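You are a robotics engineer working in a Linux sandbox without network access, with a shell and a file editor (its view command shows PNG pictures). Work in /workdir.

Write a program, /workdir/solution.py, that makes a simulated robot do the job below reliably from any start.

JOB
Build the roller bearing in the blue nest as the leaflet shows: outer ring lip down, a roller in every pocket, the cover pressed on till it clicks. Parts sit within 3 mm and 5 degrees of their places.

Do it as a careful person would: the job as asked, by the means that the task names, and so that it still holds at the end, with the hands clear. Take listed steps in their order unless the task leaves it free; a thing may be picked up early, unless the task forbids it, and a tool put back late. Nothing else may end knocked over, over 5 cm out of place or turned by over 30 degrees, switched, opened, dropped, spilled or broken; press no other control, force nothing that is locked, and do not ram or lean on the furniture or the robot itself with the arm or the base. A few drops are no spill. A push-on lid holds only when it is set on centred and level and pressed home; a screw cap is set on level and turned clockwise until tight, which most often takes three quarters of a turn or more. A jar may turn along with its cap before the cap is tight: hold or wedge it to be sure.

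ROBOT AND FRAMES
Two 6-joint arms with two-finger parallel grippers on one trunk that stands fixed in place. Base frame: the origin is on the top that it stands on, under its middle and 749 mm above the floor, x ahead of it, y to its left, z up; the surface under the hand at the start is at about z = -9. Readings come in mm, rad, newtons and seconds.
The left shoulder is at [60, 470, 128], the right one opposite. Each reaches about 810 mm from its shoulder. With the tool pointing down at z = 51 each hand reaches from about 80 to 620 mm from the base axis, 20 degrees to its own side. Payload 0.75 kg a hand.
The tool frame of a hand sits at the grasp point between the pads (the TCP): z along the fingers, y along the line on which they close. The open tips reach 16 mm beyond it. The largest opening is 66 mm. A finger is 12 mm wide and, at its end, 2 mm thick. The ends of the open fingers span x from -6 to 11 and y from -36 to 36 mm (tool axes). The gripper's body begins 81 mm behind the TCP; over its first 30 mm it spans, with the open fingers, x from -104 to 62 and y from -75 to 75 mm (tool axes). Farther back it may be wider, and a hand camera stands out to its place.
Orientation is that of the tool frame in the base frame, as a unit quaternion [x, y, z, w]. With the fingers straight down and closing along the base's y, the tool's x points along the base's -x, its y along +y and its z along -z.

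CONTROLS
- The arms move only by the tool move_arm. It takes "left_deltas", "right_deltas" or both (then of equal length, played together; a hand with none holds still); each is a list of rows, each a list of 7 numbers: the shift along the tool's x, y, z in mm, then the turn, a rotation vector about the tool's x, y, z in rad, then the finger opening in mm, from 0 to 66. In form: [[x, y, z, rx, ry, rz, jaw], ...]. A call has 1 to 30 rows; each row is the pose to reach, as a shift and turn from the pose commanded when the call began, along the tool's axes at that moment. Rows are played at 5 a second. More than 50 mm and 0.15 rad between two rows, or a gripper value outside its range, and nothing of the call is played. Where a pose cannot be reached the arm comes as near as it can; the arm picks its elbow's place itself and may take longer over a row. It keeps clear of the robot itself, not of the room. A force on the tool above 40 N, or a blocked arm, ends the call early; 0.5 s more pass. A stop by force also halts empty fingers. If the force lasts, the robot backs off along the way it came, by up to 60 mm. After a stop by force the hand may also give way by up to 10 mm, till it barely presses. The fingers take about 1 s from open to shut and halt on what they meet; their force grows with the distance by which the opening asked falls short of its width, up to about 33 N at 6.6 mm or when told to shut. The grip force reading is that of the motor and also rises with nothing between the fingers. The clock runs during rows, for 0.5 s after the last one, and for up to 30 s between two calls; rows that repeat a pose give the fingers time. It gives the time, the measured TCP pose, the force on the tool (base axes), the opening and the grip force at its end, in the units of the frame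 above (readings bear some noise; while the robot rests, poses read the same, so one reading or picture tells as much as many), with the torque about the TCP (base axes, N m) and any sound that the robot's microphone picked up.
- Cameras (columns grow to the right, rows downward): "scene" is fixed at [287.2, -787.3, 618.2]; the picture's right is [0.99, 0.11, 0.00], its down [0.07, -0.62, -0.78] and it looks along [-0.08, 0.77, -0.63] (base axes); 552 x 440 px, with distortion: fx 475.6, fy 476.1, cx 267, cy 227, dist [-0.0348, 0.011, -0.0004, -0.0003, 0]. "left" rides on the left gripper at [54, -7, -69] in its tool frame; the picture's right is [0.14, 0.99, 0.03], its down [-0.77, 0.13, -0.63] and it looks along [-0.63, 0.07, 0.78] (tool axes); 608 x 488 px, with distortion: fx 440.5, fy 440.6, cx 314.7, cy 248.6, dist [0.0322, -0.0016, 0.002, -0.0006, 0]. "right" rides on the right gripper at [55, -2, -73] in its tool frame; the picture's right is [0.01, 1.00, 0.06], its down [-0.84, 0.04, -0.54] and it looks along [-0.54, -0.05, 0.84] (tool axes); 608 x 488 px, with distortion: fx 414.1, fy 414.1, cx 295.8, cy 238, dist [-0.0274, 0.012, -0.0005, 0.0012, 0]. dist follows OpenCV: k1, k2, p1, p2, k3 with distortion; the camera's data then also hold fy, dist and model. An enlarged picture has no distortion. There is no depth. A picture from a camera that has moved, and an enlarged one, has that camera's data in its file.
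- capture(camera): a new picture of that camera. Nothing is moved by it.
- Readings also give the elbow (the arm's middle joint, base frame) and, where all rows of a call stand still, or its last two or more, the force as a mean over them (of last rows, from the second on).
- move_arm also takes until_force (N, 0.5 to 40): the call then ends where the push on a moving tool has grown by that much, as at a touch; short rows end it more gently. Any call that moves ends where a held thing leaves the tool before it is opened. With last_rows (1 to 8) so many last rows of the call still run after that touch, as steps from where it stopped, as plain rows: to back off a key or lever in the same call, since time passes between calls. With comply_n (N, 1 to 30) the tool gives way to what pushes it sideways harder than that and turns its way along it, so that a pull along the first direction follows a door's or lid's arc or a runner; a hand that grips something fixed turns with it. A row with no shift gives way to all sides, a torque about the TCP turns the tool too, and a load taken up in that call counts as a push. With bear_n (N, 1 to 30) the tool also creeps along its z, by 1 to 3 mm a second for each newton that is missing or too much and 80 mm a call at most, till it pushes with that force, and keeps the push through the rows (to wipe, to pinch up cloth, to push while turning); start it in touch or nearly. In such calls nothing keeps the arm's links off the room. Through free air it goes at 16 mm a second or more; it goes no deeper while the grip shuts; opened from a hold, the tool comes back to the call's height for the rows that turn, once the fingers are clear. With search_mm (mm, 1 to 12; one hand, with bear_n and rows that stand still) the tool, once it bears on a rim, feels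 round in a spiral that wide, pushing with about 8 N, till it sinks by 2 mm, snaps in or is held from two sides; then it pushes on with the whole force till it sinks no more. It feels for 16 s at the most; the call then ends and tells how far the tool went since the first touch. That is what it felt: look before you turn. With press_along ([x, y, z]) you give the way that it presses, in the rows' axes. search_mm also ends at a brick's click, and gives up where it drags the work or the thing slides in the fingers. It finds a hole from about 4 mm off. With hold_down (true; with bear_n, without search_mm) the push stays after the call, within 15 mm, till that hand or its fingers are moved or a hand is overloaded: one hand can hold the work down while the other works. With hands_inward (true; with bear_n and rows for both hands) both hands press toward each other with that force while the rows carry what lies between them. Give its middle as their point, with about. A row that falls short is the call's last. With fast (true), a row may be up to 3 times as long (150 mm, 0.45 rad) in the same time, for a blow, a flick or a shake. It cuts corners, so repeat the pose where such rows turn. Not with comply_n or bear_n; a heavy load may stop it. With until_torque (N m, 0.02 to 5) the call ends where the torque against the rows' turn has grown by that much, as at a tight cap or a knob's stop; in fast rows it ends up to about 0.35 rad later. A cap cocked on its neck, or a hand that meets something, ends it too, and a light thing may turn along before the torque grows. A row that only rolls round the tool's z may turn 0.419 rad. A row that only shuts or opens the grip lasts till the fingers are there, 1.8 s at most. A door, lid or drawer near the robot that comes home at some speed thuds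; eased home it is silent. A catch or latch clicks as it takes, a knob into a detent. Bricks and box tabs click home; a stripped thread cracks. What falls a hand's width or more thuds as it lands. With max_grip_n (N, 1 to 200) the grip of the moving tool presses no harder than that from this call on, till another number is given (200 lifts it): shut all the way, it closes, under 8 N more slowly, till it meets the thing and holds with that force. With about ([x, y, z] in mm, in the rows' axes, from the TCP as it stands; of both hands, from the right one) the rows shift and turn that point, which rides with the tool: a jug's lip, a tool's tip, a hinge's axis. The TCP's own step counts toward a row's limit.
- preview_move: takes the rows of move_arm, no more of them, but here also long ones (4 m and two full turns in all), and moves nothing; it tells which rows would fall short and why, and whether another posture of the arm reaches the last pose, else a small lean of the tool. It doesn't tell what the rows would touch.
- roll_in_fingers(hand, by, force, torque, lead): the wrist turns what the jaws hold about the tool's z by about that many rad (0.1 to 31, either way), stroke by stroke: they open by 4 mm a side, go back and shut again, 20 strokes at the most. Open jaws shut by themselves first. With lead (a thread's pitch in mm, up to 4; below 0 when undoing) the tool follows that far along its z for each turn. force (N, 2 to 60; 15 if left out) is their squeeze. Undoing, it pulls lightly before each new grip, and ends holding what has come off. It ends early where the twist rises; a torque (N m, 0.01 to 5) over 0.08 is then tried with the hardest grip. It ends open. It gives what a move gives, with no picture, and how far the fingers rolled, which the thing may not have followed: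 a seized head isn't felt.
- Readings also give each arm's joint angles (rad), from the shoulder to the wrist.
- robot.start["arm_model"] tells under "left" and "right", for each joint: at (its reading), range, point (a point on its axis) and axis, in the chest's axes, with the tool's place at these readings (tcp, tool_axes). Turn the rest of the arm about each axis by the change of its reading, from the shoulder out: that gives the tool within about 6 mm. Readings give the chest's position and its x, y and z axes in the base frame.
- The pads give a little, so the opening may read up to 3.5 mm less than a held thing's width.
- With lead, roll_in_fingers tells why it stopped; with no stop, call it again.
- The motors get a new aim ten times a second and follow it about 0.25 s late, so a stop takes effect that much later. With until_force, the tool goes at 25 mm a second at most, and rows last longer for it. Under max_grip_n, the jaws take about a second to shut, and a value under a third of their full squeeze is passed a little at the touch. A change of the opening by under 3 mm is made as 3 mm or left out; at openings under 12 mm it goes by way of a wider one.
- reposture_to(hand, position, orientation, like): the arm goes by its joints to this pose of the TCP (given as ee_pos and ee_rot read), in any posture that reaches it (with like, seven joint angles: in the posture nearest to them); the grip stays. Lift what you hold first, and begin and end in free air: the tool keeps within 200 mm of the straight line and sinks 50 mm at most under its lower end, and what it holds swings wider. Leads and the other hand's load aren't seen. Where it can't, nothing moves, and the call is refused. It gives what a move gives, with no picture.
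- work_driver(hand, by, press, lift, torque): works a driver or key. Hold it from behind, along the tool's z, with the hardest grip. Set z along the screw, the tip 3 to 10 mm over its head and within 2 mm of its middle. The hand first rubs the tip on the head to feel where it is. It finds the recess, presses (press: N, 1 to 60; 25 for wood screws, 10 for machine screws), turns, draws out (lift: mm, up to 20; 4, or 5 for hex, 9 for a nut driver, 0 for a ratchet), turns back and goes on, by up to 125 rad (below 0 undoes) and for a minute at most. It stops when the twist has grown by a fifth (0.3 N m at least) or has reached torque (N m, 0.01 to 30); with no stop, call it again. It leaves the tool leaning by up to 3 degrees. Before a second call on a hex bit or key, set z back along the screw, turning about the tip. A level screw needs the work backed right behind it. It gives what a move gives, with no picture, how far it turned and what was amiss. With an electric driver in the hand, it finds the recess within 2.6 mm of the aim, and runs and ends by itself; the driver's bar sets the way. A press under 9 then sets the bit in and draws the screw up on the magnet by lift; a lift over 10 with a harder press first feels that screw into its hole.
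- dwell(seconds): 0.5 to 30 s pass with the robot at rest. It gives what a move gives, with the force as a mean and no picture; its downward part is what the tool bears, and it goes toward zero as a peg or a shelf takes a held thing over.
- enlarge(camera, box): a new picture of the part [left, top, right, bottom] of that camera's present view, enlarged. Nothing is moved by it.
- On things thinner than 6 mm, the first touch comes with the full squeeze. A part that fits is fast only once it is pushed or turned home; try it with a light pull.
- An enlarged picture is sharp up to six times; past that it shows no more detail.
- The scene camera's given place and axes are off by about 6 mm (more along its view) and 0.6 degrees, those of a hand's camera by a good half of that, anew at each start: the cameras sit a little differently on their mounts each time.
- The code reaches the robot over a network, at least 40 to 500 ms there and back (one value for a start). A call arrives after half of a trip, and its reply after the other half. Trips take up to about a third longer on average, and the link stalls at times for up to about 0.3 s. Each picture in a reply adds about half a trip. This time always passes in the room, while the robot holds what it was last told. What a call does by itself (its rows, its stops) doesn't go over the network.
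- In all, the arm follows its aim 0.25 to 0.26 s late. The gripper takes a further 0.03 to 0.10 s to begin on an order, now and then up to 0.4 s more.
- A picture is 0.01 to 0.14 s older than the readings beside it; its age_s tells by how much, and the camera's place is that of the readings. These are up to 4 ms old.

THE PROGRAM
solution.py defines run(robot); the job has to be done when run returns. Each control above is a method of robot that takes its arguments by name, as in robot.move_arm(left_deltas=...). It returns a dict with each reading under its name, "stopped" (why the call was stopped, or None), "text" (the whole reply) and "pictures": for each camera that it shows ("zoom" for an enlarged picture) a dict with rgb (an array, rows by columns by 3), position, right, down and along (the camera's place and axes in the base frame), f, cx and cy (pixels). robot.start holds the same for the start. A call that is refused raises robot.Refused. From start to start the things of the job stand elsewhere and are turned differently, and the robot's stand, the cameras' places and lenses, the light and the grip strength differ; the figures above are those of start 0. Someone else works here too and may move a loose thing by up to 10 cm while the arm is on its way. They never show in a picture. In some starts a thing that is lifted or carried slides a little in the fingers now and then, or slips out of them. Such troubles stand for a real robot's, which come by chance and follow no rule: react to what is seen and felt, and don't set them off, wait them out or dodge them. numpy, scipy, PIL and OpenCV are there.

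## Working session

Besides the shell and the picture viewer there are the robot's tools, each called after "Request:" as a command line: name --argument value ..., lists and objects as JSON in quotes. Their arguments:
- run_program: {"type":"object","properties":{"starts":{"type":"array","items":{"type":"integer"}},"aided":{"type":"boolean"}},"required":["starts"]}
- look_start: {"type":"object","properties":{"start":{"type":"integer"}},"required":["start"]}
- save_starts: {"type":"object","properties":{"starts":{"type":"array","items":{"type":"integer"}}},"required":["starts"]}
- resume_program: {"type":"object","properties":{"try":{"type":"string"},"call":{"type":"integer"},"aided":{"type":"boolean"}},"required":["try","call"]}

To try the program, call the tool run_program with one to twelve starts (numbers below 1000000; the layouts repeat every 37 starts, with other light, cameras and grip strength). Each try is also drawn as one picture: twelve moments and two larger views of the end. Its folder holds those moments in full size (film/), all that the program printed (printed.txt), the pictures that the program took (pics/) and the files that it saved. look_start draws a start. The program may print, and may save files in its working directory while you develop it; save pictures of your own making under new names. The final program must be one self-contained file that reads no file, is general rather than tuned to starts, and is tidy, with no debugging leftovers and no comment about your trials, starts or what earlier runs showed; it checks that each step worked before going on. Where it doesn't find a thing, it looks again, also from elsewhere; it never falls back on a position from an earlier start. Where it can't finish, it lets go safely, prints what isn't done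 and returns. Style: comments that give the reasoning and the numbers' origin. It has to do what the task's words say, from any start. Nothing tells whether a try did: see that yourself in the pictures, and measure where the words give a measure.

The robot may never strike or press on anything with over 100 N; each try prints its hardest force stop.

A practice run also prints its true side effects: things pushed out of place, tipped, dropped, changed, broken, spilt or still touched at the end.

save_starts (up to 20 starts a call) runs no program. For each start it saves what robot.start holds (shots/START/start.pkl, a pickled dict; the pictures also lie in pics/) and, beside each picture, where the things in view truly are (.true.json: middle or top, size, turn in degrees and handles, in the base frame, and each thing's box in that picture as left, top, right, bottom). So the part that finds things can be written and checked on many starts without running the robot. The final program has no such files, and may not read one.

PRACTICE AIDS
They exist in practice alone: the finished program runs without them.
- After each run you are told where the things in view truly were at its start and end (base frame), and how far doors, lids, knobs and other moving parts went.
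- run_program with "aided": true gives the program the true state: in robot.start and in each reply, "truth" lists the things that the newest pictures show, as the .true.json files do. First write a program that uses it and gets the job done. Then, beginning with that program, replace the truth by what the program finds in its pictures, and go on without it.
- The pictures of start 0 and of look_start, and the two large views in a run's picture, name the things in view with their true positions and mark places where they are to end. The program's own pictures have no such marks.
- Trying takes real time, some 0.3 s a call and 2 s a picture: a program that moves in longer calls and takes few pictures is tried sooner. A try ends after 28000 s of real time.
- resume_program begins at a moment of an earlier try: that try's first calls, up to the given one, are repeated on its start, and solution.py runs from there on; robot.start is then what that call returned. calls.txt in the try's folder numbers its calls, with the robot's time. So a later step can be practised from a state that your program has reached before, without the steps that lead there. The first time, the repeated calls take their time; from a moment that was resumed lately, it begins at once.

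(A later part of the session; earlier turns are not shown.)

```bash
cd /workdir && cat src/g_job.py dev/hooks.py dev/lib.py tmp/pics.py
```

```text
# ---------------------------------------------------------------- the job

# Poses as Arm.over takes them. The survey covers each arm's side of the bench from above the
# leaflet's reach; the turned looks after it tell the wrist's errors from the camera's.
HOME = (230, 10, 250)
SURVEY = ([(200, b, 240, 0, -30) for b in (-15, 25, 65, 105, 140)]
          + [(270, b, 240, 0, -10) for b in (115, 88, 62, 36, 10, -15)]
          + [(350, -5, 240), (360, 15, 240), (390, 35, 240), (380, 55, 240, 0, -5), (380, 75, 240, 0, -5),
             (460, 65, 240), (460, 48, 240, 0, 5)])
TURNED = [(440, 60, 180, 70, -10), (380, 50, 160, 140), (380, 60, 150, 0, 15), (420, 65, 180, -70, -10),
          (400, 55, 160, -140)]

# For each part: how far below its top the fingertips take it (mm), and its weight (N) by its volume.
HOLDS = {OUTER: (18, 5.2), CAGE: (8, 1.9), ROLLER: (9, .3), COVER: (6, 1.1), INNER: (9, 2.6), LYING: (11, .3)}
# Height at which fingers and loads travel: over the finished bearing's 45 mm.
TRAVEL = 60.0


def grip_of(shape, lean, side=0):
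    """The tool's pose in the part's frame: astride it, or astride its wall on that side."""
    place = (0, side * (shape.bore + shape.radius) / 2, shape.height - HOLDS[shape][0])
    return pose_of(place, tool_rot(0, np.radians(lean))) @ pose_of(-TIP)


def width_of(shape):
    """What lies between the fingers: the part, or the wall of one that is too wide for them."""
    return 2 * shape.radius if 2 * shape.radius < OPEN else shape.radius - shape.bore


def turned(pose, yaw):
    return pose @ pose_of(rot=rot_z(yaw))


def tips_at(tool, z):
    return shifted(tool, UP * (z - carry(tool, TIP)[2]))


class Job:
    def __init__(self, robot):
        self.arms = [Arm(robot, hand) for hand in ("left", "right")]
        self.bench = None

    def survey(self, poses):
        views = []
        for arm in self.arms:
            self.go_home(arm)
        for arm in self.arms:
            for pose in poses:
                arm.move(arm.over(*pose))
                views.append(arm.look())
            self.go_home(arm)
        return views

    def get_bearings(self):
        views = self.survey(SURVEY + TURNED)
        for arm in self.arms:
            arm.bench_tint = bench_tint([v for v in views if v.arm is arm])
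        for view in views:
            view.bare = bench_mask(view)
        calibrate(self.arms, views, (24, 12, 4))
        self.bench = Bench(self.arms, views)

    # ------------------------------------------------------------ getting about

    def go_home(self, arm):
        if np.linalg.norm(step_between(arm.pose, arm.over(*HOME))) > 20:
            self.travel(arm, arm.over(*HOME))

    def travel(self, arm, goal):
        """Swings to the goal, by way of a higher pose nearer the shoulder if something is in the way."""
        start = arm.pose
        ways = [arm.swing(start, goal)]
        for z in (170, 240):
            for radius in (330, 250):
                via = arm.over(radius, 60, z)
                ways.append(arm.swing(start, via) + arm.swing(via, goal))

        def room(way):
            if not self.bench:
                return 0
            return min(12, *(min(hand_clearance(p, (0, arm.jaw), self.bench.obstacles(p[:3, 3], 250)))
                             - 50 * np.isinf(arm.strain(p)) for p in way[:-1]))
        way = ways[0] if room(ways[0]) == 12 else max(ways, key=room)
        if self.bench and (way is not ways[0] or room(way) < 12): note('  way', [room(w) for w in ways])  #DBG
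        if not arm.move(*way):
            raise Trouble("a move was stopped: " + arm.reply["stopped"])

    def cost(self, arm, tool, jaws, obstacles, rise):
        """How ill the pose suits: for reach, also rise mm higher, and for room round the hand."""
        strain = max(arm.strain(tool), arm.strain(shifted(tool, rise * UP)))
        if np.isinf(strain):
            return strain
        fingers, body = hand_clearance(tool, jaws, obstacles)
        return strain + (max(7 - fingers, 0) / 2) ** 2 + (max(25 - body, 0) / 5) ** 2

    def best_turn(self, arm, shape, pose, grip, spare, obstacles, step=9):
        """The cost and pose of the part turned about its axis as suits the hand best."""
        jaws = (width_of(shape), min(width_of(shape) + spare, OPEN))
        poses = [turned(pose, yaw) for yaw in np.radians(np.arange(0, 360, step))]
        return min(((self.cost(arm, p @ grip, jaws, obstacles, TRAVEL - pose[2, 3]), p) for p in poses),
                   key=lambda option: option[0])

    def plan(self, part, goals):
        """The cheapest way to bring the part to the goal that each arm has for it: its cost, the
        arm, the grip, and the part's poses before and after."""
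        shape, options = part.shape, []
        here = self.bench.obstacles(part.place, 220, part)
        for arm, goal in zip(self.arms, goals):
            there = self.bench.obstacles(goal, 220, part, *(p for p in self.bench.parts if p.fitted))
            for lean in (0, 12, -12, 24, -24):
                for side in (0,) if 2 * shape.radius < OPEN else (-1, 1):
                    if (lean / 12) ** 2 < min([o[0] for o in options] + [np.inf]):
                        grip = grip_of(shape, lean, side)
                        a, before = self.best_turn(arm, shape, part.pose, grip, 13, here, 36 if shape is CAGE else 9)
                        b, after = self.best_turn(arm, shape, pose_of(goal), grip, 8, there)
                        options.append((a + 2 * b + (lean / 12) ** 2, arm, grip, before, after))
        return min(options, key=lambda option: option[0])

    # ------------------------------------------------------------ taking and setting

    def see(self, arm, part, view=None):
        view = view or arm.look(part.points())
        guesses = [part.pose] + likely_poses(part.shape, [view], grid_round(part.place, part.shape.radius + 15),
                                             [part.place[2]], 1)
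        pose, support = max((fit(part.shape, g, [view], (3, 3, .02, .001, .001, .1)) for g in guesses), key=lambda f: f[1])
        note('  see', part.shape.name, pose[:3, 3] - part.place, support)  #DBG
        turn = wrap(heading(pose[:3, 0]) - heading(part.pose[:3, 0]), np.pi / 5) if part.shape is CAGE else 0
        part.pose = pose_of(pose[:3, 3], rot_z(turn) @ part.pose[:3, :3])
        return support

    def take(self, arm, part, grip):
        shape = part.shape
        self.go_home(self.arms[1 - self.arms.index(arm)])
        arm.jaw = OPEN
        self.travel(arm, tips_at(part.pose @ grip, TRAVEL + 5))
        self.see(arm, part)
        tool = part.pose @ grip
        arm.jaw = min(width_of(shape) + 13, OPEN)
        above = shifted(tool, UP * (HOLDS[shape][0] + 8))
        arm.move(above, speed=60)
        arm.settle(above, 1.5, 3)
        arm.move(tool, speed=30, free=False)
        ok = arm.settle(tool, .8, 1.3)
        note('  at grip', ok, step_between(tool, arm.pose) * [1, 1, 1, 57, 57, 57])  #DBG
        held = inverse(arm.pose) @ part.pose
        held[1, 3] = inverse(grip)[1, 3]
        arm.set_jaw(0)
        note('  shut', arm.width, width_of(shape), arm.reply[arm.hand + '_grip_force'], step_between(tool, arm.pose) * [1, 1, 1, 57, 57, 57])  #DBG
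        arm.load = HOLDS[shape][1]
        self.bench.parts.remove(part)
        up = shifted(tool, UP * (TRAVEL - part.place[2]))
        arm.move(up, speed=60)
        note('  lifted', arm.width, step_between(up, arm.pose) * [1, 1, 1, 57, 57, 57])  #DBG
        return held

    def in_hand(self, arm, shape, held, view):
        pose, support = fit(shape, view.tool @ held, [view], (2, 2, 2, .05, .05, .05))
        note('  in hand', arm.width, step_between(held, inverse(view.tool) @ pose) * [1, 1, 1, 57, 57, 57], support)  #DBG
        view.info = (shape.name, held)  #DBG

    def set_in(self, arm, part, held, goal, clear):
        shape, grip = part.shape, inverse(held)
        above = at_height(goal, clear) @ grip
        arm.move(above, speed=40)
        ok = arm.settle(above, .6, 2.5)
        self.in_hand(arm, shape, held, arm.look(carry(arm.pose @ held, np.r_[shape.points, [0 * UP]])))
        arm.move(goal @ grip, speed=20, free=False)
        note('  down', ok, step_between(goal @ grip, arm.pose) * [1, 1, 1, 57, 57, 57], arm.reply['stopped'])  #DBG
        arm.look()  #DBG
        arm.load = 0
        if shape is OUTER:
            arm.send([arm.aim_for(arm.q, 0)] * 2)
        arm.set_jaw(width_of(shape) + 8)
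        note('  open', step_between(goal @ grip, arm.pose) * [1, 1, 1, 57, 57, 57])  #DBG
        arm.move(tips_at(arm.pose, TRAVEL), speed=50)
        arm.jaw = OPEN
        arm.move(pose_of(self.bench.nest[:3, 3] + 75 * UP + arm.pose[:3, 0] * 25, arm.pose[:3, :3]))

    def install(self, part, goals, release, clear, foot):
        plate = self.bench.nest[2, 3]
        cost, arm, grip, part.pose, goal = self.plan(part, [np.r_[g[:2], plate + release] for g in goals])
        note(part.shape.name, part.place, arm.hand, cost, 'lean', np.degrees(lean_of(grip)) - 180, 'roll', [np.degrees(arm.joints_for(p @ grip)[5]).round() for p in (part.pose, goal)])  #DBG
        held = self.take(arm, part, grip)
        self.travel(arm, at_height(goal, TRAVEL) @ inverse(held))
        view = arm.look()
        self.in_hand(arm, part.shape, held, view)
        for other in self.bench.parts:
            if other.fitted and other.shape in (OUTER, CAGE):
                self.see(arm, Part(other.shape, other.pose), view)
        self.set_in(arm, part, held, goal, plate + clear)
        part.pose, part.fitted = at_height(goal, plate + foot), True
        self.bench.parts.append(part)
        view = arm.look(carry(self.bench.nest, OUTER.points))
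        for other in self.bench.parts:
            if other is part or other.fitted and other.shape is CAGE:
                self.see(arm, other, view)
        return arm

    def build(self):
        self.get_bearings()
        bench = self.bench
        middle, top = bench.nest[:3, 3], OUTER.height
        self.install(bench.loose(OUTER)[0], [middle] * 2, -2, 14, 0)
        cage = bench.loose(CAGE)[0]
        self.install(cage, [middle] * 2, top + 2 + HOLDS[CAGE][0] - CAGE.height, top + 6, 0)
        free = list(POCKETS * CAGE.scale)
        for roller in bench.loose(ROLLER):
            pockets = carry(cage.pose, free)
            arm = self.install(roller, [min(pockets, key=lambda p: apart(p, a.shoulder)) for a in self.arms],
                               top + 2 + HOLDS[ROLLER][0] - ROLLER.height, top + 4, 2.5)
            free.pop(np.argmin(apart(pockets, arm.shoulder)))
        arm = self.install(bench.loose(COVER)[0], [middle] * 2, top + 2, top + 8, CAGE.height)
        tool = pose_of(middle + (top + 8) * UP, tool_rot(heading(middle - arm.shoulder), .2)) @ pose_of(-TIP)
        arm.move(tool)
        arm.settle(tool)
        arm.move(shifted(tool, -10 * UP), speed=20, free=False)
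        for n in (5, 10, 20, 30):
            arm.send([arm.aim] * 10, bear_n=n)
            note('press', n, carry(arm.pose, TIP) - middle, arm.force, arm.reply['text'][:400].replace('\n', '|'))  #DBG
            arm.aim = arm.aim_for(arm.q, 0)
        arm.move(pose_of(self.bench.nest[:3, 3] + 75 * UP + arm.pose[:3, 0] * 25, arm.pose[:3, :3]))
        note('after', arm.pose[:3, 3] - middle)  #DBG
        arm.move(pose_of(self.bench.nest[:3, 3] + 75 * UP + arm.pose[:3, 0] * 25, arm.pose[:3, :3]))
        arm.look(carry(self.bench.nest, OUTER.points))
        arm = self.install(bench.loose(INNER)[0], [middle] * 2, 2 + HOLDS[INNER][0], top + 6, 0)
        self.go_home(arm)


def run(robot):
    Job(robot).build()


import pickle, traceback
np.set_printoptions(suppress=True, linewidth=200, precision=2)
LOG = dict(views=[], sends=[])
def fmt(x):
    if isinstance(x, (list, tuple)): return '[' + ' '.join(fmt(y) for y in x) + ']'
    if isinstance(x, np.ndarray): return '[' + ' '.join('%.1f' % y for y in x.ravel()) + ']'
    if isinstance(x, (float, np.floating)): return '%.2f' % x
    return str(x)
def note(*a): print('%3d' % len(LOG['views']), *map(fmt, a))
_init = View.__init__
def init(self, arm, picture):
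    _init(self, arm, picture)
    LOG['views'].append((self, dict(hand=arm.hand, width=arm.width, pic={k: v for k, v in picture.items() if k != 'rgb'})))
View.__init__ = init
_read = Arm.read
def read(self, reply):
    _read(self, reply)
    LOG['sends'].append((self.hand, len(LOG['views']), self.q, self.width, self.force, reply['text']))
    odd = [l for l in reply['text'].split('\n') if l and not l.startswith(('left_', 'right_', 'time_s', 'chest'))]
    odd = [l for l in odd if any(w in l for w in ('reach', 'ound', 'click', 'thud', 'topp', 'short', 'left the', 'clear of'))]
    if odd and len(LOG['sends']) > 2: note('   !', self.hand, ' | '.join(odd)[:260])
Arm.read = read
_job = Job.__init__
def job(self, robot):
    _job(self, robot); LOG['job'] = self
Job.__init__ = job
_run = run
def run(robot):
    try: _run(robot)
    except Exception: print(traceback.format_exc()[-1500:])
    j = LOG['job']
    pickle.dump(dict(views=[dict(d, info=getattr(v, 'info', None)) for v, d in LOG['views']], sends=LOG['sends'], start=dict(robot.start),
                     errors=[a.errors for a in j.arms], scale=NEST.scale, nest=j.bench and j.bench.nest), open('log.pkl', 'wb'))
import glob,pickle,sys,time,types,numpy as np,cv2
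sys.path[:0]=['/workdir/tmp']
from mont import mont,plot
np.set_printoptions(suppress=True,linewidth=200,precision=2)
S=types.ModuleType('S'); sys.modules['S']=S
for f in sorted(glob.glob('/workdir/src/[a-z]_*.py')): exec(compile(open(f).read(),f,'exec'),S.__dict__)
globals().update({k:v for k,v in S.__dict__.items() if not k.startswith('__')})
class Fake: pass
def load(run,cal=True):
    D=pickle.load(open(f'/workdir/runs/{run}/data.pkl','rb')); r=Fake(); r.start=D['start']
    arms=[Arm(r,h) for h in('left','right')]; A=dict(zip(('left','right'),arms))
    if cal:
        for a,e in zip(arms,np.load(f'/workdir/tmp/cal_{run}.npy')): a.errors=e
    V=[View(A[h],p) for h,p in D['pics']]
    for a in arms: a.bench_tint=bench_tint([v for v in V if v.arm is a])
    return D,arms,V
RUNS=sorted([f.split('/')[-2] for f in glob.glob('/workdir/runs/01[34]_start*/data.pkl')],key=lambda r:int(r.split('start')[1]))
def load7(run):
    D=pickle.load(open(f'/workdir/runs/{run}/data.pkl','rb')); r=Fake(); r.start=D['start']
    arms=[Arm(r,h) for h in('left','right')]; A=dict(zip(('left','right'),arms))
    for a,e in zip(arms,np.load(f'/workdir/tmp/cal_{run}.npy')): a.errors=e
    V=[View(A[p['h']],p['pic']) for p in D['pics']]
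    for v,p in zip(V,D['pics']): v.tag=p['tag']
    return D,arms,V
def note(*a): print(*[np.round(x,2).tolist() if isinstance(x,(np.ndarray,float,np.floating)) else x for x in a])
S.note=lambda *a:None
def log(run):
    D=pickle.load(open(f'/workdir/runs/{run}/log.pkl','rb')); r=Fake(); r.start=D['start']
    arms=[Arm(r,h) for h in('left','right')]; D['A']=dict(zip(('left','right'),arms))
    for a,e in zip(arms,D['errors']): a.errors=e
    for s in SHAPES: s.resize(D['scale'])
    fs=[f for f in sorted(glob.glob(f'/workdir/runs/{run}/pics/*.png'),key=lambda f:int(f.split('/')[-1].split('_')[0])) if '/000_' not in f]
    def view(n):
        d=D['views'][n-1]; v=View(D['A'][d['hand']],dict(d['pic'],rgb=cv2.imread(fs[n-1])[...,::-1])); v.width=d['width']; v.info=d['info']; return v
    D['view']=view; D['arms']=arms
    for a in arms: a.bench_tint=bench_tint([view(n) for n in range(1,47) if D['views'][n-1]['hand']==a.hand])
    return D
import sys,glob; sys.path[:0]=['/workdir/tmp']
from mont import mont
# usage: pics.py run cols scale n n a-b ...   (numbers as in printed.txt)
F=[];L=[]
cols,scale=int(sys.argv[1]),float(sys.argv[2])
for a in sys.argv[3:]:
    if 'start' in a: run=a; fs=[f for f in sorted(glob.glob(f'/workdir/runs/{run}/pics/*.png'),key=lambda f:int(f.split('/')[-1].split('_')[0])) if '/000_' not in f]; continue
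    r=[int(x) for x in a.split('-')]
    for i in range(r[0],r[-1]+1):
        if i<=len(fs): F.append(fs[i-1]); L.append(f'{run} {i}')
mont(F,'/workdir/tmp/m1.png',cols,scale,L)
```

```bash
cd /workdir && cat src/c_view.py src/d_calib.py
```

```text
# ---------------------------------------------------------------- pictures

def camera_pose(picture):
    u, _, v = np.linalg.svd(np.array([picture["right"], picture["down"], picture["along"]]).T)
    return pose_of(picture["position"], u @ v)


class View:
    """An undistorted picture of a hand's camera with the joint angles at which it was taken."""

    def __init__(self, arm, picture):
        self.arm, self.width = arm, arm.width
        self.focal = np.array([picture["f"], picture.get("fy", picture["f"])])
        self.centre = np.array([picture["cx"], picture["cy"]])
        self.lens = np.r_[np.c_[np.diag(self.focal), self.centre], [UP]]
        self.rgb = np.ascontiguousarray(picture["rgb"], np.uint8)
        if "dist" in picture:
            self.rgb = cv2.undistort(self.rgb, self.lens, np.array(picture["dist"], float))
        self.q = arm.backward(camera_pose(picture) @ inverse(arm.mount))
        self.place()

    def place(self):
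        self.tool, self.pose = self.arm.tool_at(self.q), self.arm.camera_at(self.q)
        self.eye, self.axes = self.pose[:3, 3], self.pose[:3, :3]

    def project(self, points):
        local = (points - self.eye) @ self.axes
        return local[..., :2] / np.maximum(local[..., 2:], 1e-3) * self.focal + self.centre

    def cast(self, pixels, z=0.0):
        """Where the pixels' rays meet the level z."""
        flat = (np.asarray(pixels, float) - self.centre) / self.focal
        rays = flat @ self.axes[:, :2].T + self.axes[:, 2]
        return self.eye + rays * (z - self.eye[2]) / rays[..., 2:]

    def slope(self, points):
        """How the points' pixels change as the points move: (n, 2, 3)."""
        local = (points - self.eye) @ self.axes
        flat = local[:, :2] / local[:, 2:]
        return ((self.axes.T[:2] - flat[:, :, None] * self.axes[:, 2])
                * self.focal[:, None] / local[:, 2, None, None])

    def from_above(self, image, grid, z=0.0):
        """The image as it would lie on the level z, over the grid's cells."""
        to_rays = np.c_[np.eye(3, 2) * grid.cell, np.r_[grid.corner, z] - self.eye]
        return cv2.warpPerspective(image, self.lens @ self.axes.T @ to_rays, grid.shape[::-1],
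                                   flags=cv2.WARP_INVERSE_MAP | cv2.INTER_LINEAR)

    def faces(self, grid, slant):
        """Cells in front of the camera and no farther off than slant times its height."""
        return ((apart(grid.points, self.eye) < slant * self.eye[2])
                & ((grid.points - self.eye[:2]) @ self.axes[:2, 2] > self.eye[2] * self.axes[2, 2]))

    @cached_property
    def clear(self):
        """1 where neither a finger nor the picture's border is in the way."""
        clear = np.zeros(self.rgb.shape[:2], np.uint8)
        clear[8:-8, 8:-8] = 1
        for side in (-1, 1):
            corners = self.project(carry(self.tool, finger(side, self.width, (0, 70))))
            cv2.fillConvexPoly(clear, cv2.convexHull(np.round(corners).astype(np.int32)), 0)
        return cv2.erode(clear, np.ones((7, 7)), iterations=int(round(self.focal[0] / 420)))

    @cached_property
    def edges(self):
        """The picture's edge points, to a fraction of a pixel, and their directions."""
        log = np.log(blur(self.rgb.astype(np.float32), .8) + 25)
        slope = (cv2.Scharr(log, -1, 1, 0) + 1j * cv2.Scharr(log, -1, 0, 1)) / 32
        # Squaring lets the colours add up whichever of them rises or falls.
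        slope = np.sqrt(np.mean(slope ** 2, 2))
        steep = abs(slope)
        rows, columns = np.nonzero((steep > max(.012, 3 * np.median(steep))) & (self.clear > 0))
        at = steep[rows, columns]
        across = slope[rows, columns] / at
        before, after = (ndimage.map_coordinates(steep, [rows + s * across.imag, columns + s * across.real], order=1)
                         for s in (-1, 1))
        crest = (at > before) & (at >= after)
        spots = columns + 1j * rows + across * vertex(before, at, after)
        return np.c_[spots.real, spots.imag][crest], np.c_[-across.imag, across.real][crest]

    @cached_property
    def edge_tree(self):
        return cKDTree(edge_key(*self.edges))

    def match(self, shape, pose):
        """The shape's points that this view should show, the pixel directions across their
        edges, and how many pixels that way the nearest like edge lies."""
        points, axes = carry(pose, shape.points), pose[:3, :3].T
        pixels = self.project(points)
        shown = ((np.sum((self.eye - points) * (shape.faces @ axes), 1) > 0)
                 & (ndimage.map_coordinates(self.clear, pixels.T[::-1], order=0) > 0))
        points, pixels = points[shown], pixels[shown]
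        along = self.project(points + .1 * shape.runs[shown] @ axes) - pixels
        along /= np.linalg.norm(along, axis=1, keepdims=True) + 1e-9
        across = along[:, ::-1] * [1, -1]
        spots, runs = (e[self.edge_tree.query(edge_key(pixels, along))[1]] for e in self.edges)
        like = (abs(np.sum(runs * along, 1)) > .95) & (abs(np.sum((spots - pixels) * along, 1)) < 2.5)
        return points, across, np.where(like, np.sum((spots - pixels) * across, 1), 1e3)


def doubled(directions):
    """Directions with their angle doubled, so that opposite ones become the same."""
    x, y = directions[:, 0], directions[:, 1]
    return np.c_[x * x - y * y, 2 * x * y] / (np.hypot(x, y)[:, None] + 1e-9)


def edge_key(pixels, directions):
    return np.c_[pixels, 5 * doubled(directions)]


class Grid:
    """Square cells on the bench; columns run along x, rows along y."""

    def __init__(self, low, high, cell):
        self.corner, self.cell = np.array(low[:2], float), cell
        self.points = np.stack(np.meshgrid(np.arange(low[0], high[0], cell),
                                           np.arange(low[1], high[1], cell)), -1)
        self.shape = self.points.shape[:2]

    def place(self, columns_rows):
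        return self.corner + np.asarray(columns_rows) * self.cell

    def cells(self, points):
        """Rows and columns of the points."""
        return np.moveaxis((np.asarray(points)[..., 1::-1] - self.corner[::-1]) / self.cell, -1, 0)

    def gather(self, points, values):
        """Each column of the values summed up by the cell in which its point lies."""
        rows, columns = np.round(self.cells(points))
        inside = (rows >= 0) & (rows < self.shape[0]) & (columns >= 0) & (columns < self.shape[1])
        index = (rows * self.shape[1] + columns)[inside].astype(int)
        return [np.bincount(index, v, np.prod(self.shape)).reshape(self.shape).astype(np.float32)
                for v in values[inside].T]


def grid_round(place, reach, cell=1.0):
    return Grid(place[:2] - reach, place[:2] + reach, cell)


# ---------------------------------------------------------------- calibration

def tints(rgb, sigma=1.0):
    """Logarithms of green over red, green over blue, and green: the first two ignore shade."""
    log = np.log(blur(rgb.astype(np.float32), sigma) + 6)
    return np.dstack([log[..., 1] - log[..., 0], log[..., 1] - log[..., 2], log[..., 1]])


def bench_tint(views):
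    """The bench's colour in one camera: it fills most of the pictures' upper halves."""
    samples = np.concatenate([tints(v.rgb[:150:4, ::4]).reshape(-1, 3) for v in views])
    return np.median(samples[samples[:, 0] > 0], axis=0)


def bench_mask(view):
    """Pixels that show bare bench, its brown stains included, well away from any edge."""
    tint = tints(view.rgb, 1.5) - view.arm.bench_tint
    steep = np.hypot(*np.gradient(tint[..., 2]))
    bare = ((tint[..., 0] > -.42) & (tint[..., 0] < .25) & (blur(tint[..., 0], 8) > -.22)
            & (abs(tint[..., 1]) < .16) & (abs(tint[..., 2]) < .55) & (steep < .05))
    return cv2.erode(bare.astype(np.float32), np.ones((7, 7)), borderValue=0)


def bench_pattern(view, grid):
    """The bench's stains and mottling as this view shows them from above, and where it does."""
    shade = view.from_above(tints(view.rgb, .8)[..., 2], grid)
    seen = (view.from_above(view.bare, grid) > .99) & view.faces(grid, 1.3)
    seen = seen.astype(np.float32)
    fine, coarse = (blur(shade * seen, s) / (blur(seen, s) + 1e-6) for s in (1, 5))
    return np.tanh((fine - coarse) / .04) * seen, seen


def match_bench(views, reach):
    """Pixels of two views that show the same spot of the bench, sought within reach cells."""
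    grid, half = Grid((-250, -800), (800, 800), 1.5), 16
    patterns, seen = zip(*(bench_pattern(v, grid) for v in views))
    covered = [cv2.blur(s, (2 * half, 2 * half))[::half, ::half] > .7 for s in seen]
    matches = []
    for i, j in zip(*np.triu_indices(len(views), 1)):
        pairs = []
        for row, col in np.argwhere((covered[i] & covered[j])[3:-3, 3:-3]) * half + 3 * half:
            wide = half + reach
            score = cv2.matchTemplate(patterns[j][row - wide:row + wide, col - wide:col + wide],
                                      patterns[i][row - half:row + half, col - half:col + half],
                                      cv2.TM_CCORR_NORMED)
            _, best, _, (u, v) = cv2.minMaxLoc(score)
            if best > .6 and 0 < min(u, v) and max(u, v) < 2 * reach:
                pairs.append([col, row, col + u - reach + vertex(*score[v, u - 1:u + 2]),
                              row + v - reach + vertex(*score[v - 1:v + 2, u])])
        if len(pairs) >= 5:
            here, there = np.hsplit(np.array(pairs, float), 2)
            agree = cv2.estimateAffine2D(here.copy(), there.copy(), ransacReprojThreshold=2.5)[1][:, 0] > 0
            if agree.sum() >= 5:
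                here, there = (np.pad(grid.place(p[agree]), ((0, 0), (0, 1))) for p in (here, there))
                matches.append((i, j, views[i].project(here), views[j].project(there)))
    return matches


def calibrate(arms, views, reaches):
    """Finds the arms' errors as those under which all views agree on the bench's pattern."""
    size = len(Arm.SPREAD)
    spread = np.diag(np.tile(Arm.SPREAD, 2) ** 2)
    # Both feet stand on one stand, whose height against the bench is known to about 1 cm.
    spread[np.ix_([8, size + 8], [8, size + 8])] += 10 ** 2
    prior = np.linalg.inv(spread)
    for reach in reaches:
        matches = match_bench(views, reach)
        for tolerance in (20, 10, 5, 2, 1, 1)[0 if reach > 10 else 3:]:
            effects = np.zeros((len(views), 6, 2 * size))
            for view, effect in zip(views, effects):
                for k, change in enumerate(np.eye(size) * 1e-5):
                    moved = view.arm.camera_at(view.q, view.arm.errors + change)
                    effect[:, arms.index(view.arm) * size + k] = step_between(view.pose, moved) / 1e-5
            normal, pull = prior.copy(), prior @ np.concatenate([a.errors for a in arms])
            for i, j, here, there in matches:
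                spots = views[i].cast(here)
                miss, slope = views[j].project(spots) - there, views[j].slope(spots)
                ray_i, ray_j = (spots - views[i].eye)[:, None], (spots - views[j].eye)[:, None]
                along = slope - np.sum(slope * ray_i / ray_i[..., 2:], -1, keepdims=True) * UP
                rows = (np.dstack([along, np.cross(ray_i, along)]) @ effects[i]
                        - np.dstack([slope, np.cross(ray_j, slope)]) @ effects[j]).reshape(-1, 2 * size)
                # The patches overlap and recur in many pairs, so each counts as good to 2 px only.
                weight = np.repeat(1 / (1 + np.sum(miss ** 2, 1) / tolerance ** 2), 2) / 2 ** 2
                normal += rows.T @ (rows * weight[:, None])
                pull += rows.T @ (weight * miss.ravel())
            for arm, step in zip(arms, np.split(np.linalg.solve(normal, pull), 2)):
                arm.errors = arm.errors - step
            for view in views:
                view.place()
    misses = [np.linalg.norm(views[j].project(views[i].cast(a)) - b, axis=1) for i, j, a, b in matches]
    return np.concatenate(misses or [[np.inf]]), normal
```

```bash
cd /workdir && cat src/e_shapes.py src/f_bench.py
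```

```text
# ---------------------------------------------------------------- the parts' shapes

def rim(radius, z, lean=0, centre=(0, 0, 0)):
    """A round edge as rows of point, direction and the way its face looks: that leans outward
    from straight up by so many degrees."""
    out = unit(np.linspace(0, 2 * np.pi, int(20 + 2 * radius), endpoint=False))
    lean = np.radians(lean)
    return np.c_[out * radius + z * UP + centre, np.cross(UP, out), out * np.sin(lean) + UP * np.cos(lean)]


def pocket_rims(radius, z):
    """What the cage's posts keep of a round edge about each pocket."""
    rows = np.concatenate([rim(radius, z, 0, centre) for centre in POCKETS])
    return rows[abs(apart(rows, (0, 0)) - 34.5) < 4.8]


def laid(rows, z):
    """Edges turned so that their axis runs along x at the height z."""
    return rows @ np.kron(np.eye(3), rot_y(np.pi / 2).T) + np.r_[z * UP, np.zeros(6)]


class Shape:
    """A part's edges about the middle of its foot, and the poses in which it is looked for."""

    def __init__(self, name, bore, radius, height, rims, rests=(np.eye(4),)):
        self.name, self.rests = name, rests
        self.sizes, self.rows = np.array([bore, radius, height]), np.concatenate(rims)
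        self.resize(1.0)

    def resize(self, scale):
        self.scale = scale
        self.bore, self.radius, self.height = self.sizes * scale
        self.points, self.runs, self.faces = self.rows[:, :3] * scale, self.rows[:, 3:6], self.rows[:, 6:]


# Sizes in mm, measured in calibrated close pictures and given for an outer ring of 100 mm.
POCKETS = 34.5 * unit(np.radians(np.arange(0, 360, 36)))
NEST = Shape("nest", 50.5, 60, 6, [rim(52.3, 6), rim(58.8, 6), rim(50.5, 4, -45), rim(60, 5, 45),
                                   rim(50.5, 0, -90), rim(60, 0, 90)])
OUTER = Shape("outer ring", 42.5, 50, 31, [rim(43.7, 31), rim(48.8, 31), rim(42.5, 29.8, -45), rim(50, 29.8, 45)])
LIP = Shape("lip", 40.4, 42.5, 2.3, [rim(41.5, 2.3, -90), rim(40.4, 1.3, -90)])
INNER = Shape("inner ring", 19, 26.5, 31, [rim(20.2, 31), rim(24.8, 31), rim(19, 29.8, -45), rim(26.5, 29, 45)])
COVER = Shape("cover", 29, 42, 4.4, [rim(29.3, 4.3), rim(41.3, 4.4), rim(42, 3.5, 45)])
CAGE = Shape("cage", 29, 40, 26.3, [pocket_rims(9.25, 26.3), pocket_rims(8.05, 25.1)],
             [pose_of(rot=rot_z(a)) for a in np.radians(np.arange(0, 36, 3))])
ROLLER = Shape("roller", 0, 7.7, 23, [rim(6.7, 23), rim(7.7, 22, 45)])
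LYING = Shape("lying roller", 0, 11.5, 15.4, [laid(rim(r, s * z, 90 - s * lean), 7.7) for s in (-1, 1)
                                              for r, z, lean in ((6.7, 11.5, 45), (7.7, 10.5, 90))])
SHAPES = NEST, OUTER, LIP, INNER, COVER, CAGE, ROLLER, LYING


def outline_map(views, grid, z):
    """The views' edges laid on the level z. Those that truly lie there fall on each other."""
    coarse = Grid(grid.corner, grid.place(grid.shape[::-1]), 4 * grid.cell)
    spots, runs, seen = [], [], 0
    for view in views:
        pixels, along = view.edges
        here = view.cast(pixels, z)
        steep = apart(here, view.eye) < 1.3 * view.eye[2]
        spots.append(here[steep])
        runs.append(doubled((view.cast(pixels + along, z) - here)[steep]))
        seen = seen + view.from_above(view.clear, coarse, z) * view.faces(coarse, 1.3).astype(np.float32)
    seen = cv2.resize(seen, grid.shape[::-1])
    return [blur(m, .8) / (seen + .5) for m in grid.gather(np.concatenate(spots), np.concatenate(runs))]


def likely_poses(shape, views, grid, feet, count):
    """The count poses on the grid, with the foot at one of the heights, that best suit the edges."""
    reach = int(shape.radius + shape.height)
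    stamp = Grid((-reach, -reach), (reach + 1, reach + 1), 1)
    best, poses, which = np.full(grid.shape, -np.inf), [], np.zeros(grid.shape, int)
    for foot in feet:
        maps = outline_map(views, grid, foot + carry(shape.rests[0], shape.points)[:, 2].mean())
        for rest in shape.rests:
            wanted = stamp.gather(carry(rest, shape.points), doubled(shape.runs @ rest[:3, :3].T))
            score = sum(cv2.filter2D(m, -1, w, borderType=cv2.BORDER_CONSTANT) for m, w in zip(maps, wanted))
            which[score > best], best = len(poses), np.maximum(best, score)
            poses.append(shifted(rest, foot * UP))
    rows, columns = np.nonzero((best == ndimage.maximum_filter(best, 9)) & (best > 1e-3))
    order = np.argsort(-best[rows, columns])[:count]
    return [shifted(poses[which[r, c]], np.r_[grid.points[r, c], 0]) for r, c in zip(rows[order], columns[order])]


def fit(shape, guess, views, spread):
    """The pose near the guess at which the shape lies on the pictures' edges, and the share of
    its points that then do. spread: how far the guess may be off (shift in mm, turn in rad)."""
    top = carry(guess, shape.height * UP)
    views = [v for v in views if apart(top, v.eye) < 1.3 * v.eye[2] or len(views) == 1]
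    views = [v for v in views if len(v.match(shape, guess)[0]) > .25 * len(shape.points)]
    views = sorted(views, key=lambda v: np.linalg.norm(v.eye - top) / v.focal[0])[:8]
    prior = np.diag(1 / np.square(spread)) if np.ndim(spread) == 1 else np.linalg.inv(spread)
    pose, hits = guess, [[0]]
    for tolerance in (2, 1.5, 1, .7, .5, .4, .3, .3, .3):
        normal, pull, hits = prior.copy(), prior @ step_between(pose, guess), [np.zeros(10)]
        for view in views:
            points, across, miss = view.match(shape, pose)
            pixels_per_mm = view.focal[0] / np.linalg.norm(view.eye - top)
            slope = np.einsum("ni,nij->nj", across, view.slope(points))
            rows = np.c_[slope, np.cross(points - pose[:3, 3], slope)]
            weight = np.exp(-np.minimum(.5 * (miss / max(tolerance * pixels_per_mm, .7)) ** 2, 50))
            normal += rows.T @ (rows * weight[:, None])
            pull += rows.T @ (weight * miss)
            hits.append(abs(miss) < max(.45 * pixels_per_mm, 1))
        pose = nudged(pose, np.linalg.solve(normal, pull))
    return pose, np.concatenate(hits).mean()


def tint_map(views, grid, z):
    """Colour against the bench's on the level z, as most of the views have it; 0 where unseen."""
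    layers = np.full((len(views), *grid.shape, 3), np.inf, np.float32)
    for view, layer in zip(views, layers):
        seen = (view.from_above(view.clear, grid, z) > 0) & view.faces(grid, 1.3)
        layer[seen] = view.from_above(tints(view.rgb, .7), grid, z)[seen] - view.arm.bench_tint
    layers.sort(0)
    middle = np.take_along_axis(layers, np.isfinite(layers).sum(0, keepdims=True) // 2, 0)[0]
    return np.nan_to_num(middle, posinf=0)


def likely_patches(image, grid, size, border, yaws, count=1, split=0):
    """Poses of rectangles of that size (or pairs of them, split mm to either side) in which the
    image most exceeds its value on a border round them, and by how much."""
    reach = np.ceil((np.hypot(*size) / 2 + split + 1.5 * border) / grid.cell) * grid.cell
    stamp = Grid((-reach, -reach), (reach + .1, reach + .1), grid.cell)
    scores = []
    for yaw in yaws:
        outside = np.max(abs(abs(stamp.points @ rot_z(yaw)[:2, :2]) - [0, split]) - np.array(size) / 2, -1)
        core, whole = (np.clip(.5 + (margin - outside) / grid.cell, 0, 1) for margin in (0, border))
        scores.append(cv2.filter2D(image, -1, core / core.sum() - (whole - core) / (whole - core).sum()))
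    best, which = np.max(scores, 0), np.argmax(scores, 0)
    peaks = sorted(zip(*np.nonzero(best == ndimage.maximum_filter(best, 9))), key=lambda p: -best[p])
    return [(pose_of((*grid.points[p], 0), rot_z(yaws[which[p]])), best[p]) for p in peaks[:count]]


# ---------------------------------------------------------------- what stands on the bench

class Trouble(Exception):
    """A step did not turn out as it should."""


class Part:
    def __init__(self, shape, pose):
        self.shape, self.pose, self.fitted = shape, pose, False

    @property
    def place(self):
        return self.pose[:3, 3]

    def points(self):
        return carry(self.pose, self.shape.points[::2])


# How far a first guess at a part that stands on something may be off: mm in x, y, z, rad about them.
STANDING = (3, 3, 2, .001, .001, .1)


def sheet(xs, ys, z, gap=5):
    """Points all over a level rectangle."""
    spans = [np.linspace(low, high, int((high - low) / gap) + 2) for low, high in (xs, ys)]
    return np.stack(np.meshgrid(*spans, z), -1).reshape(-1, 3)


def column(centre, radius, low, high):
    return np.concatenate([rim(radius, z, 0, (*centre[:2], 0))[::5, :3] for z in np.arange(high, low, -20)])


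def outside_box(points, low, high):
    """Distance from a box; below zero inside it."""
    beyond = np.maximum(low - points, points - high)
    return np.linalg.norm(np.maximum(beyond, 0), axis=-1) + np.minimum(beyond.max(-1), 0)


def hand_clearance(tool, jaws, obstacles):
    """How far the fingers, between two openings, and the hand's body stay from the obstacles."""
    local = carry(inverse(tool), obstacles) - TIP
    local[:, 1] = abs(local[:, 1])
    back = np.clip(-local[:, 2:], 0, 70)
    fingers = outside_box(local, [-5, jaws[0] / 2, -90] + back * [-.27, .06, 0],
                          [5, jaws[1] / 2 + 1.5, 0] + back * [.27, .43, 0])
    # The fingers' rail, the camera, and the box on the other side, from the fingertips.
    boxes = np.array([[[-33, -78, -220], [28, 78, -85]], [[20, -22, -110], [66, 22, -78]],
                      [[-120, -30, -160], [0, 30, -102]]])
    lowest = carry(tool, TIP)[2] + np.min(boxes * tool[2, :3], 1).sum(1).min()
    return fingers.min(), min(lowest, *(outside_box(local, *box).min() for box in boxes))


class Bench:
    """Where the nest, the parts and everything in their way stand."""

    def __init__(self, arms, views):
        self.parts, self.rest = [], np.zeros((0, 3))
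        self.whole = Grid((-160, -580), (640, 580), 1.0)
        self.nest = self.find_nest(views)
        scale, grid = NEST.scale, Grid((-160, -620), (700, 620), 2.0)
        tint = tint_map(views, grid, 13)
        degrees = np.radians(np.arange(-90, 90))
        # The red holder is 230 by 96 mm and 15 high, the nest's plate 136 mm square.
        self.holder = likely_patches(np.float32(tint[..., 0] < -.7), grid, (230 * scale, 96 * scale), 10,
                                     degrees[::2])[0][0]
        near = grid_round(self.nest[:3, 3], 110, 2.0)
        self.nest[:3, :3] = likely_patches(np.clip(-tint_map(views, near, 11)[..., 1], .1, .3), near,
                                           (136 * scale,) * 2, 8, degrees[45:135])[0][0][:3, :3]
        # The leaflet, 424 mm wide, faces the robot from beyond the nest. Its lowest strip is
        # sought, as the rest rises, by 1.4 mm for each mm, and is smeared in the map.
        paper = np.clip(-tint[..., 0], .04, .14) * (tint[..., 0] > -.7) + np.clip(tint[..., 2], 0, .4) / 4
        self.leaflet = likely_patches(paper * (grid.points[..., 0] > 340), grid, (60, 424 * scale), 30,
                                      degrees[65:116])[0][0] @ pose_of((-40, 0, 0))
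        self.tabs = carry(self.nest, [(x * scale, y * scale, -3) for x in (-48, 48) for y in (-78, 78)])
        page = sheet((0, 200), (-220 * scale, 220 * scale), 0, 8)
        self.fixed = np.concatenate([
            carry(self.holder, sheet((-115, 115), (-48, 48), 15) * scale),
            carry(self.nest, np.r_[sheet((-68, 68), (-68, 68), 0, 4) * scale, NEST.points[::2]]),
            carry(self.leaflet, page + (1.4 * page[:, :1] + 5) * UP),
            *(sheet((-8, 8), (-8, 8), 0) + tab for tab in self.tabs),
            # The robot's own pole and the feet of its arms.
            column((0, 0), 55, 0, 55), column((0, 0), 38, 55, 400),
            *(column(a.shoulder, r, low, high) for a in arms for r, low, high in ((85, 0, 85), (55, 85, 200)))])
        self.take_stock(views, self.whole)

    def find_nest(self, views):
        """The nest's pose. Its black seat also gives the scale, which all parts share."""
        found = []
        for scale in (.96, 1, 1.04):
            NEST.resize(scale)
            found += [fit(NEST, p, views, STANDING) for p in likely_poses(NEST, views, self.whole, [12], 2)]
        pose, support = max(found, key=lambda f: f[1])
        scales, supports = np.arange(.92, 1.085, .01), []
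        for scale in scales:
            NEST.resize(scale)
            supports.append(fit(NEST, pose, views, STANDING)[1])
        if max(supports) < .5:
            raise Trouble("the nest was not found")
        for shape in SHAPES:
            shape.resize(np.average(scales, weights=np.maximum(np.array(supports) - .8 * max(supports), 0)))
        return fit(NEST, pose, views, STANDING)[0]

    def loose(self, *shapes):
        return [p for p in self.parts if p.shape in shapes and not p.fitted]

    def lacking(self, shape):
        kinds, wanted = ((ROLLER, LYING), 10) if shape in (ROLLER, LYING) else ((shape,), 1)
        return wanted - sum(p.shape in kinds for p in self.parts)

    def vacant(self, place, radius):
        """False where something else is known to be, whose edges a part could be mistaken in."""
        x, y, _ = carry(inverse(self.leaflet), place)
        return (not (x > -radius and abs(y) < 225 + x / 2) and apart(place, (0, 0)) > 50 + radius
                and all(not p.shape.bore + 3 - radius < apart(place, p.place) < p.shape.radius + radius - 5
                        and not (p.shape is ROLLER and apart(place, p.place) < 12) for p in self.parts))

    def take_stock(self, views, grid):
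        """Finds the loose parts on the grid anew."""
        low, high = grid.points[0, 0] + 10, grid.points[-1, -1] - 10
        self.parts = [p for p in self.parts if p.fitted or outside_box(p.place[:2], low, high) > -p.shape.radius]
        # Heights of the bench, the nest's tabs, a hole of the holder, the nest or rest, the holder.
        for shape, feet, least in ((OUTER, [0, 12], .45), (COVER, [0, 12], .5), (CAGE, [0, 12], .35),
                                   (INNER, [0, 12], .5), (ROLLER, [0, 4, 8, 12, 16], .5), (LYING, [0, 13], .34)):
            if self.lacking(shape):
                found = [fit(shape, pose, views, STANDING)
                         for pose in self.guesses(shape, views, grid, feet, 4 + 3 * self.lacking(shape))
                         if self.vacant(pose[:3, 3], shape.radius)]
                for pose, support in sorted(found, key=lambda f: -f[1]):
                    if (support > least and pose[2, 3] > -2 and self.lacking(shape)
                            and self.vacant(pose[:3, 3], shape.radius)):
                        self.parts.append(Part(shape, pose))
                        note('found', shape.name, pose[:3, 3], support)  #DBG
                        if shape is COVER:
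                            self.find_rest(views, pose[:3, 3])

    def guesses(self, shape, views, grid, feet, count):
        if shape is not LYING:
            return likely_poses(shape, views, grid, feet, count)
        # A lying roller has few edges, but mirrors the ceiling in a band of 21 by 10 mm that is
        # less green than the bench.
        poses, others = [], cKDTree(np.r_[self.rest, self.fixed])
        for foot in feet:
            pale = -tint_map(views, grid, foot + 13)[..., 0]
            pale = np.clip(pale, -.05, .25) * (ndimage.maximum_filter(pale, 3) < .6)
            poses += [at_height(pose, foot) for pose, contrast
                      in likely_patches(pale, grid, (21, 10), 4, np.radians(np.arange(0, 180, 6)), 6 * count)
                      if contrast > .05 and others.query(pose[:3, 3] + (foot + 8) * UP)[0] > 5]
        return poses

    def find_rest(self, views, place):
        """The two wooden rails under the cover: 104 mm long, 8 wide, 44 over both."""
        grid = grid_round(place, 90)
        wood = np.float32(tint_map(views, grid, 12)[..., 0] < -.17)
        wood[abs(apart(grid.points, place) - 35.5 * COVER.scale) < 8] = .3
        rest = likely_patches(wood, grid, (104, 8), 5, np.radians(np.arange(0, 180, 3)), split=18)[0][0]
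        # The cover hides where they end, so they are taken to stand out on either side of it.
        ends = carry(inverse(rest), place)[0] + np.array([-66, 66])
        self.rest = carry(rest, np.concatenate([sheet(ends, (y - 4, y + 4), 12, 3) for y in (-18, 18)]))

    def obstacles(self, place, reach, *spared):
        """Points on all that stands within reach of the place."""
        # The wall behind the bench is 62 cm off or more, and well behind the farthest part.
        wall = sheet((0, 400), (-600, 600), max(620, *(p.place[0] + 100 for p in self.parts), 0), 25)[:, ::-1]
        points = np.concatenate([self.fixed, self.rest, wall] + [p.points() for p in self.parts if p not in spared])
        return np.r_[points[apart(points, place) < reach], [-1e3 * UP]]
```

```bash
cd /workdir && cut -c1-170 runs/015_start22/printed.txt | head -60; echo ...; cut -c1-330 runs/015_start22/printed.txt | tail -45
```

```text
 46 found outer ring [231.6 155.4 -0.0] 0.76
 46 found cover [547.5 237.3 12.0] 0.83
 46 found cage [359.5 121.9 0.1] 0.68
 46 found inner ring [230.6 312.7 0.2] 0.77
 46 found roller [423.7 50.9 -0.3] 0.77
 46 found roller [189.2 52.1 0.2] 0.73
 46 found roller [404.7 -101.8 -0.2] 0.73
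 46 found roller [121.9 -341.1 0.1] 0.73
 46 found roller [377.7 -133.8 -0.3] 0.71
 46 found roller [150.3 -107.1 -0.3] 0.66
 46 found roller [368.3 -210.2 0.1] 0.62
 46 found roller [306.4 -464.3 0.7] 0.61
 46 found roller [176.9 -275.3 0.4] 0.60
 46 found roller [389.7 -358.2 -0.3] 0.57
 46 outer ring [231.6 155.4 -0.0] left 2.72 lean 0.00 roll [-1.00 43.00]
 47   see outer ring [0.2 -0.0 0.0] 0.93
 47   at grip True [-0.1 0.6 -0.7 0.0 -0.2 -0.2]
 47   shut 7.40 7.44 28.50 [-0.5 0.6 -1.4 0.1 0.0 0.3]
 47    ! left stopped in row 7 (left hand): the held thing left the tool; the commanded pose is now the measured one
 47   lifted 0.00 [-0.3 -0.3 5.4 -0.7 -0.5 -0.2]
 48   in hand 0.00 [0.0 0.0 0.0 -0.0 0.0 -0.0] 0.00
 49   in hand 0.00 [0.0 0.0 -0.0 0.0 -0.0 0.0] 0.00
 49   down True [1.3 -1.4 1.4 -0.2 -0.0 0.0] None
 50   open [0.2 -1.9 -0.8 -0.2 0.3 0.3]
 51   see outer ring [-14.4 3.3 -0.1] 0.62
 51 cage [359.5 121.9 0.1] left 0.67 lean 0.00 roll [-16.00 53.00]
 52   see cage [0.2 0.3 -0.0] 0.90
 52   at grip True [0.2 0.7 -1.0 0.1 0.2 -0.0]
 52   shut 8.30 10.92 29.00 [0.1 0.8 -1.4 0.1 0.2 -0.0]
 52   lifted 8.30 [-1.3 2.0 -0.5 -0.1 0.1 0.0]
 53   in hand 8.30 [-0.3 -0.4 0.6 -1.0 0.1 -0.0] 0.90
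 53   see outer ring [5.8 2.8 -0.0] 0.49
 54   in hand 8.30 [-0.4 -0.4 0.8 -1.0 0.1 0.0] 0.91
 54   down True [0.8 0.1 1.6 -0.2 -0.5 0.1] None
 55   open [0.3 -0.2 1.5 -0.2 -0.2 0.2]
 56   see cage [1.0 1.0 -0.0] 0.91
 56 roller [423.7 50.9 -0.3] left 1.13 lean -12.00 roll [4.00 1.00]
 57   see roller [0.3 0.3 0.0] 0.86
 57   at grip True [0.0 -0.2 -0.5 0.4 -0.0 -0.2]
 57   shut 13.90 15.28 29.30 [0.3 0.2 -1.5 0.4 -0.0 -0.2]
 57   lifted 13.90 [-2.3 1.0 -2.2 0.3 0.2 -0.3]
 58   in hand 13.90 [0.5 -0.6 -0.6 0.5 0.5 -0.1] 0.64
 58   see outer ring [7.4 13.8 -0.0] 0.47
 58   see cage [0.2 0.1 -0.0] 0.73
 59   in hand 13.90 [0.5 -0.2 -0.8 -0.2 0.5 0.0] 0.75
 59   down True [0.0 0.0 0.1 0.2 -0.1 -0.1] None
 60   open [0.4 -0.0 -0.2 0.1 0.1 -0.2]
 61   see cage [0.2 0.4 -0.0] 0.94
 61   see roller [0.7 0.0 0.0] 0.82
 61 roller [189.2 52.1 0.2] left 0.07 lean 0.00 roll [-0.00 3.00]
 62   see roller [0.2 -0.3 0.0] 0.87
 62   at grip True [-0.6 -0.3 -0.1 0.0 0.1 -0.4]
 62   shut 13.90 15.28 29.00 [-0.4 -0.0 -0.6 0.0 -0.1 -0.3]
 62   lifted 13.90 [-1.2 1.2 -0.8 0.1 0.0 -0.3]
 63   in hand 13.90 [0.1 -0.3 0.4 0.4 1.7 -0.0] 0.73
 63   see outer ring [5.5 8.8 -0.0] 0.72
 63   see cage [-0.1 -0.3 -0.0] 0.80
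 64   in hand 13.90 [0.4 -0.1 -0.9 0.0 0.5 -0.0] 0.81
 64   down True [-0.3 -1.2 1.6 -0.0 -0.1 0.2] None
 65   open [0.0 -0.8 0.9 0.1 -0.1 0.2]
...
101 roller [389.7 -358.2 -0.3] right 1.00 lean -12.00 roll [1.00 0.00]
102   see roller [0.5 -0.2 0.0] 0.77
102   at grip True [-0.2 0.2 -0.3 -0.0 0.2 -0.1]
102   shut 13.90 15.28 28.80 [-0.1 0.3 -0.4 0.1 0.1 -0.0]
102   lifted 13.90 [-1.6 -0.8 -0.8 0.1 -0.1 -0.2]
103   in hand 13.90 [0.3 0.1 -0.9 0.3 0.1 -0.1] 0.66
103   see outer ring [10.0 -9.4 -0.0] 0.58
103   see cage [0.2 0.1 -0.0] 0.75
104   in hand 13.90 [0.7 0.3 -1.5 -0.0 0.4 0.0] 0.71
104   down True [0.2 0.1 -0.3 -0.0 -0.1 0.2] None
105   open [0.7 -0.4 -0.8 -0.1 -0.1 0.3]
106   see cage [-0.0 -0.3 -0.0] 0.84
106   see roller [15.9 -14.5 0.0] 0.77
106 cover [547.5 237.3 12.0] left 0.83 lean 0.00 roll [-54.00 -50.00]
107   see cover [0.4 0.1 0.0] 0.95
107   at grip False [-0.9 0.8 -0.3 -0.2 -0.1 -0.0]
107   shut 12.20 12.90 29.30 [-1.0 0.8 -0.3 -0.2 0.0 -0.0]
107   lifted 12.10 [-0.3 0.2 -0.6 -0.1 -0.2 -0.1]
108   in hand 12.10 [0.4 -0.3 -0.5 -0.0 -0.2 -0.0] 0.92
108   see outer ring [12.6 7.9 -0.0] 0.26
108   see cage [0.6 0.5 -0.0] 0.35
109   in hand 12.10 [0.5 -0.3 -0.6 0.1 -0.0 -0.0] 0.94
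109   down True [-0.3 -0.2 -0.1 -0.1 -0.1 -0.2] None
110   open [0.2 -0.7 -0.2 -0.2 -0.1 -0.1]
111   see cage [42.3 -11.2 -0.0] 0.30
111   see cover [0.7 -0.3 0.1] 0.92
111 press 5 [0.8 -1.8 32.5] [-2.6 5.4 8.7] time_s: 508.7|left_ee_pos: [281.2, -20.5, 51.8]|left_ee_rot: [0.568, 0.816, -0.029, 0.101]|left_contact_force: [-2.6, 5.4, 8.7]|left_mean force: [-1.89, 5.46, 8.47]|left_wrist_torque: [-0.17, 0.08, 0.02]|left_gripper_width: 65.3|left_grip_force: 0.1|left_joint angles: [1.168, 0.581, 0.0
111 press 10 [1.0 -2.0 32.0] [-3.7 10.5 12.9] time_s: 511.3|left_ee_pos: [281.4, -20.7, 51.3]|left_ee_rot: [0.568, 0.817, -0.029, 0.101]|left_contact_force: [-3.7, 10.5, 12.9]|left_mean force: [-3.84, 9.77, 12.5]|left_wrist_torque: [0.24, 0.29, 0.04]|left_gripper_width: 65.3|left_grip_force: 0.1|left_joint angles: [1.168, 0.583,
111 press 20 [3.1 -6.6 31.6] [-7.6 14.6 22.0] time_s: 513.9|left_ee_pos: [283.2, -25.0, 50.9]|left_ee_rot: [0.567, 0.815, -0.035, 0.11]|left_contact_force: [-7.6, 14.6, 22.0]|left_mean force: [-6.37, 14.77, 20.13]|left_wrist_torque: [0.45, 0.29, 0.09]|left_gripper_width: 65.3|left_grip_force: 0.1|left_joint angles: [1.168, 0.586
111    ! left stopped in row 5 (left hand): the force on the tool passed its limit at 40 N (the readings are from after the stop); the commanded pose is now the measured one
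111 press 30 [4.4 -9.7 31.8] [2.0 -3.1 4.0] time_s: 515.5|left_ee_pos: [284.3, -28.0, 51.0]|left_ee_rot: [0.564, 0.817, -0.038, 0.114]|left_contact_force: [2.0, -3.1, 4.0]|left_mean force: [-8.83, 19.79, 26.52]|left_wrist_torque: [0.23, 0.15, 0.03]|left_gripper_width: 65.3|left_grip_force: 0.1|left_joint angles: [1.168, 0.59, 0.
111 after [-9.6 21.2 67.5]
112 inner ring [230.6 312.7 0.2] left 1.00 lean -12.00 roll [-4.00 2.00]
113   see inner ring [0.3 0.2 0.1] 0.95
113   at grip True [0.2 0.1 -0.5 0.2 0.2 -0.1]
113   shut 52.40 52.59 29.10 [-0.3 0.3 -1.2 0.2 0.2 -0.1]
113   lifted 52.40 [-2.0 1.1 -2.1 0.1 0.2 -0.5]
114   in hand 52.40 [-0.6 -0.3 -1.0 0.2 0.1 -0.0] 0.88
114   see outer ring [8.4 7.4 -0.0] 0.32
114   see cage [7.6 8.4 0.0] 0.15
115   in hand 52.40 [-0.6 -0.2 -1.0 0.1 0.1 -0.0] 0.93
115   down True [3.0 -6.1 13.4 -1.6 -0.8 0.3] None
116   open [0.6 -2.6 3.2 -0.3 -0.3 0.0]
117   see cage [0.8 -3.8 -0.0] 0.17
117   see inner ring [-3.2 -14.6 0.0] 0.19
```

```bash
cd /workdir && python3 tmp/pics.py 3 0.75 015_start22 106 109-112 115-117 && ls runs/015_start22 runs/015_start22/film | head -40
```

```text
runs/015_start22:
calls.txt
film
film.png
log.pkl
pics
printed.txt
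solution.py

runs/015_start22/film:
00_0s.png
01_23s.png
02_49s.png
03_80s.png
04_105s.png
05_139s.png
06_196s.png
07_244s.png
08_303s.png
09_376s.png
10_465s.png
11_547s.png
```

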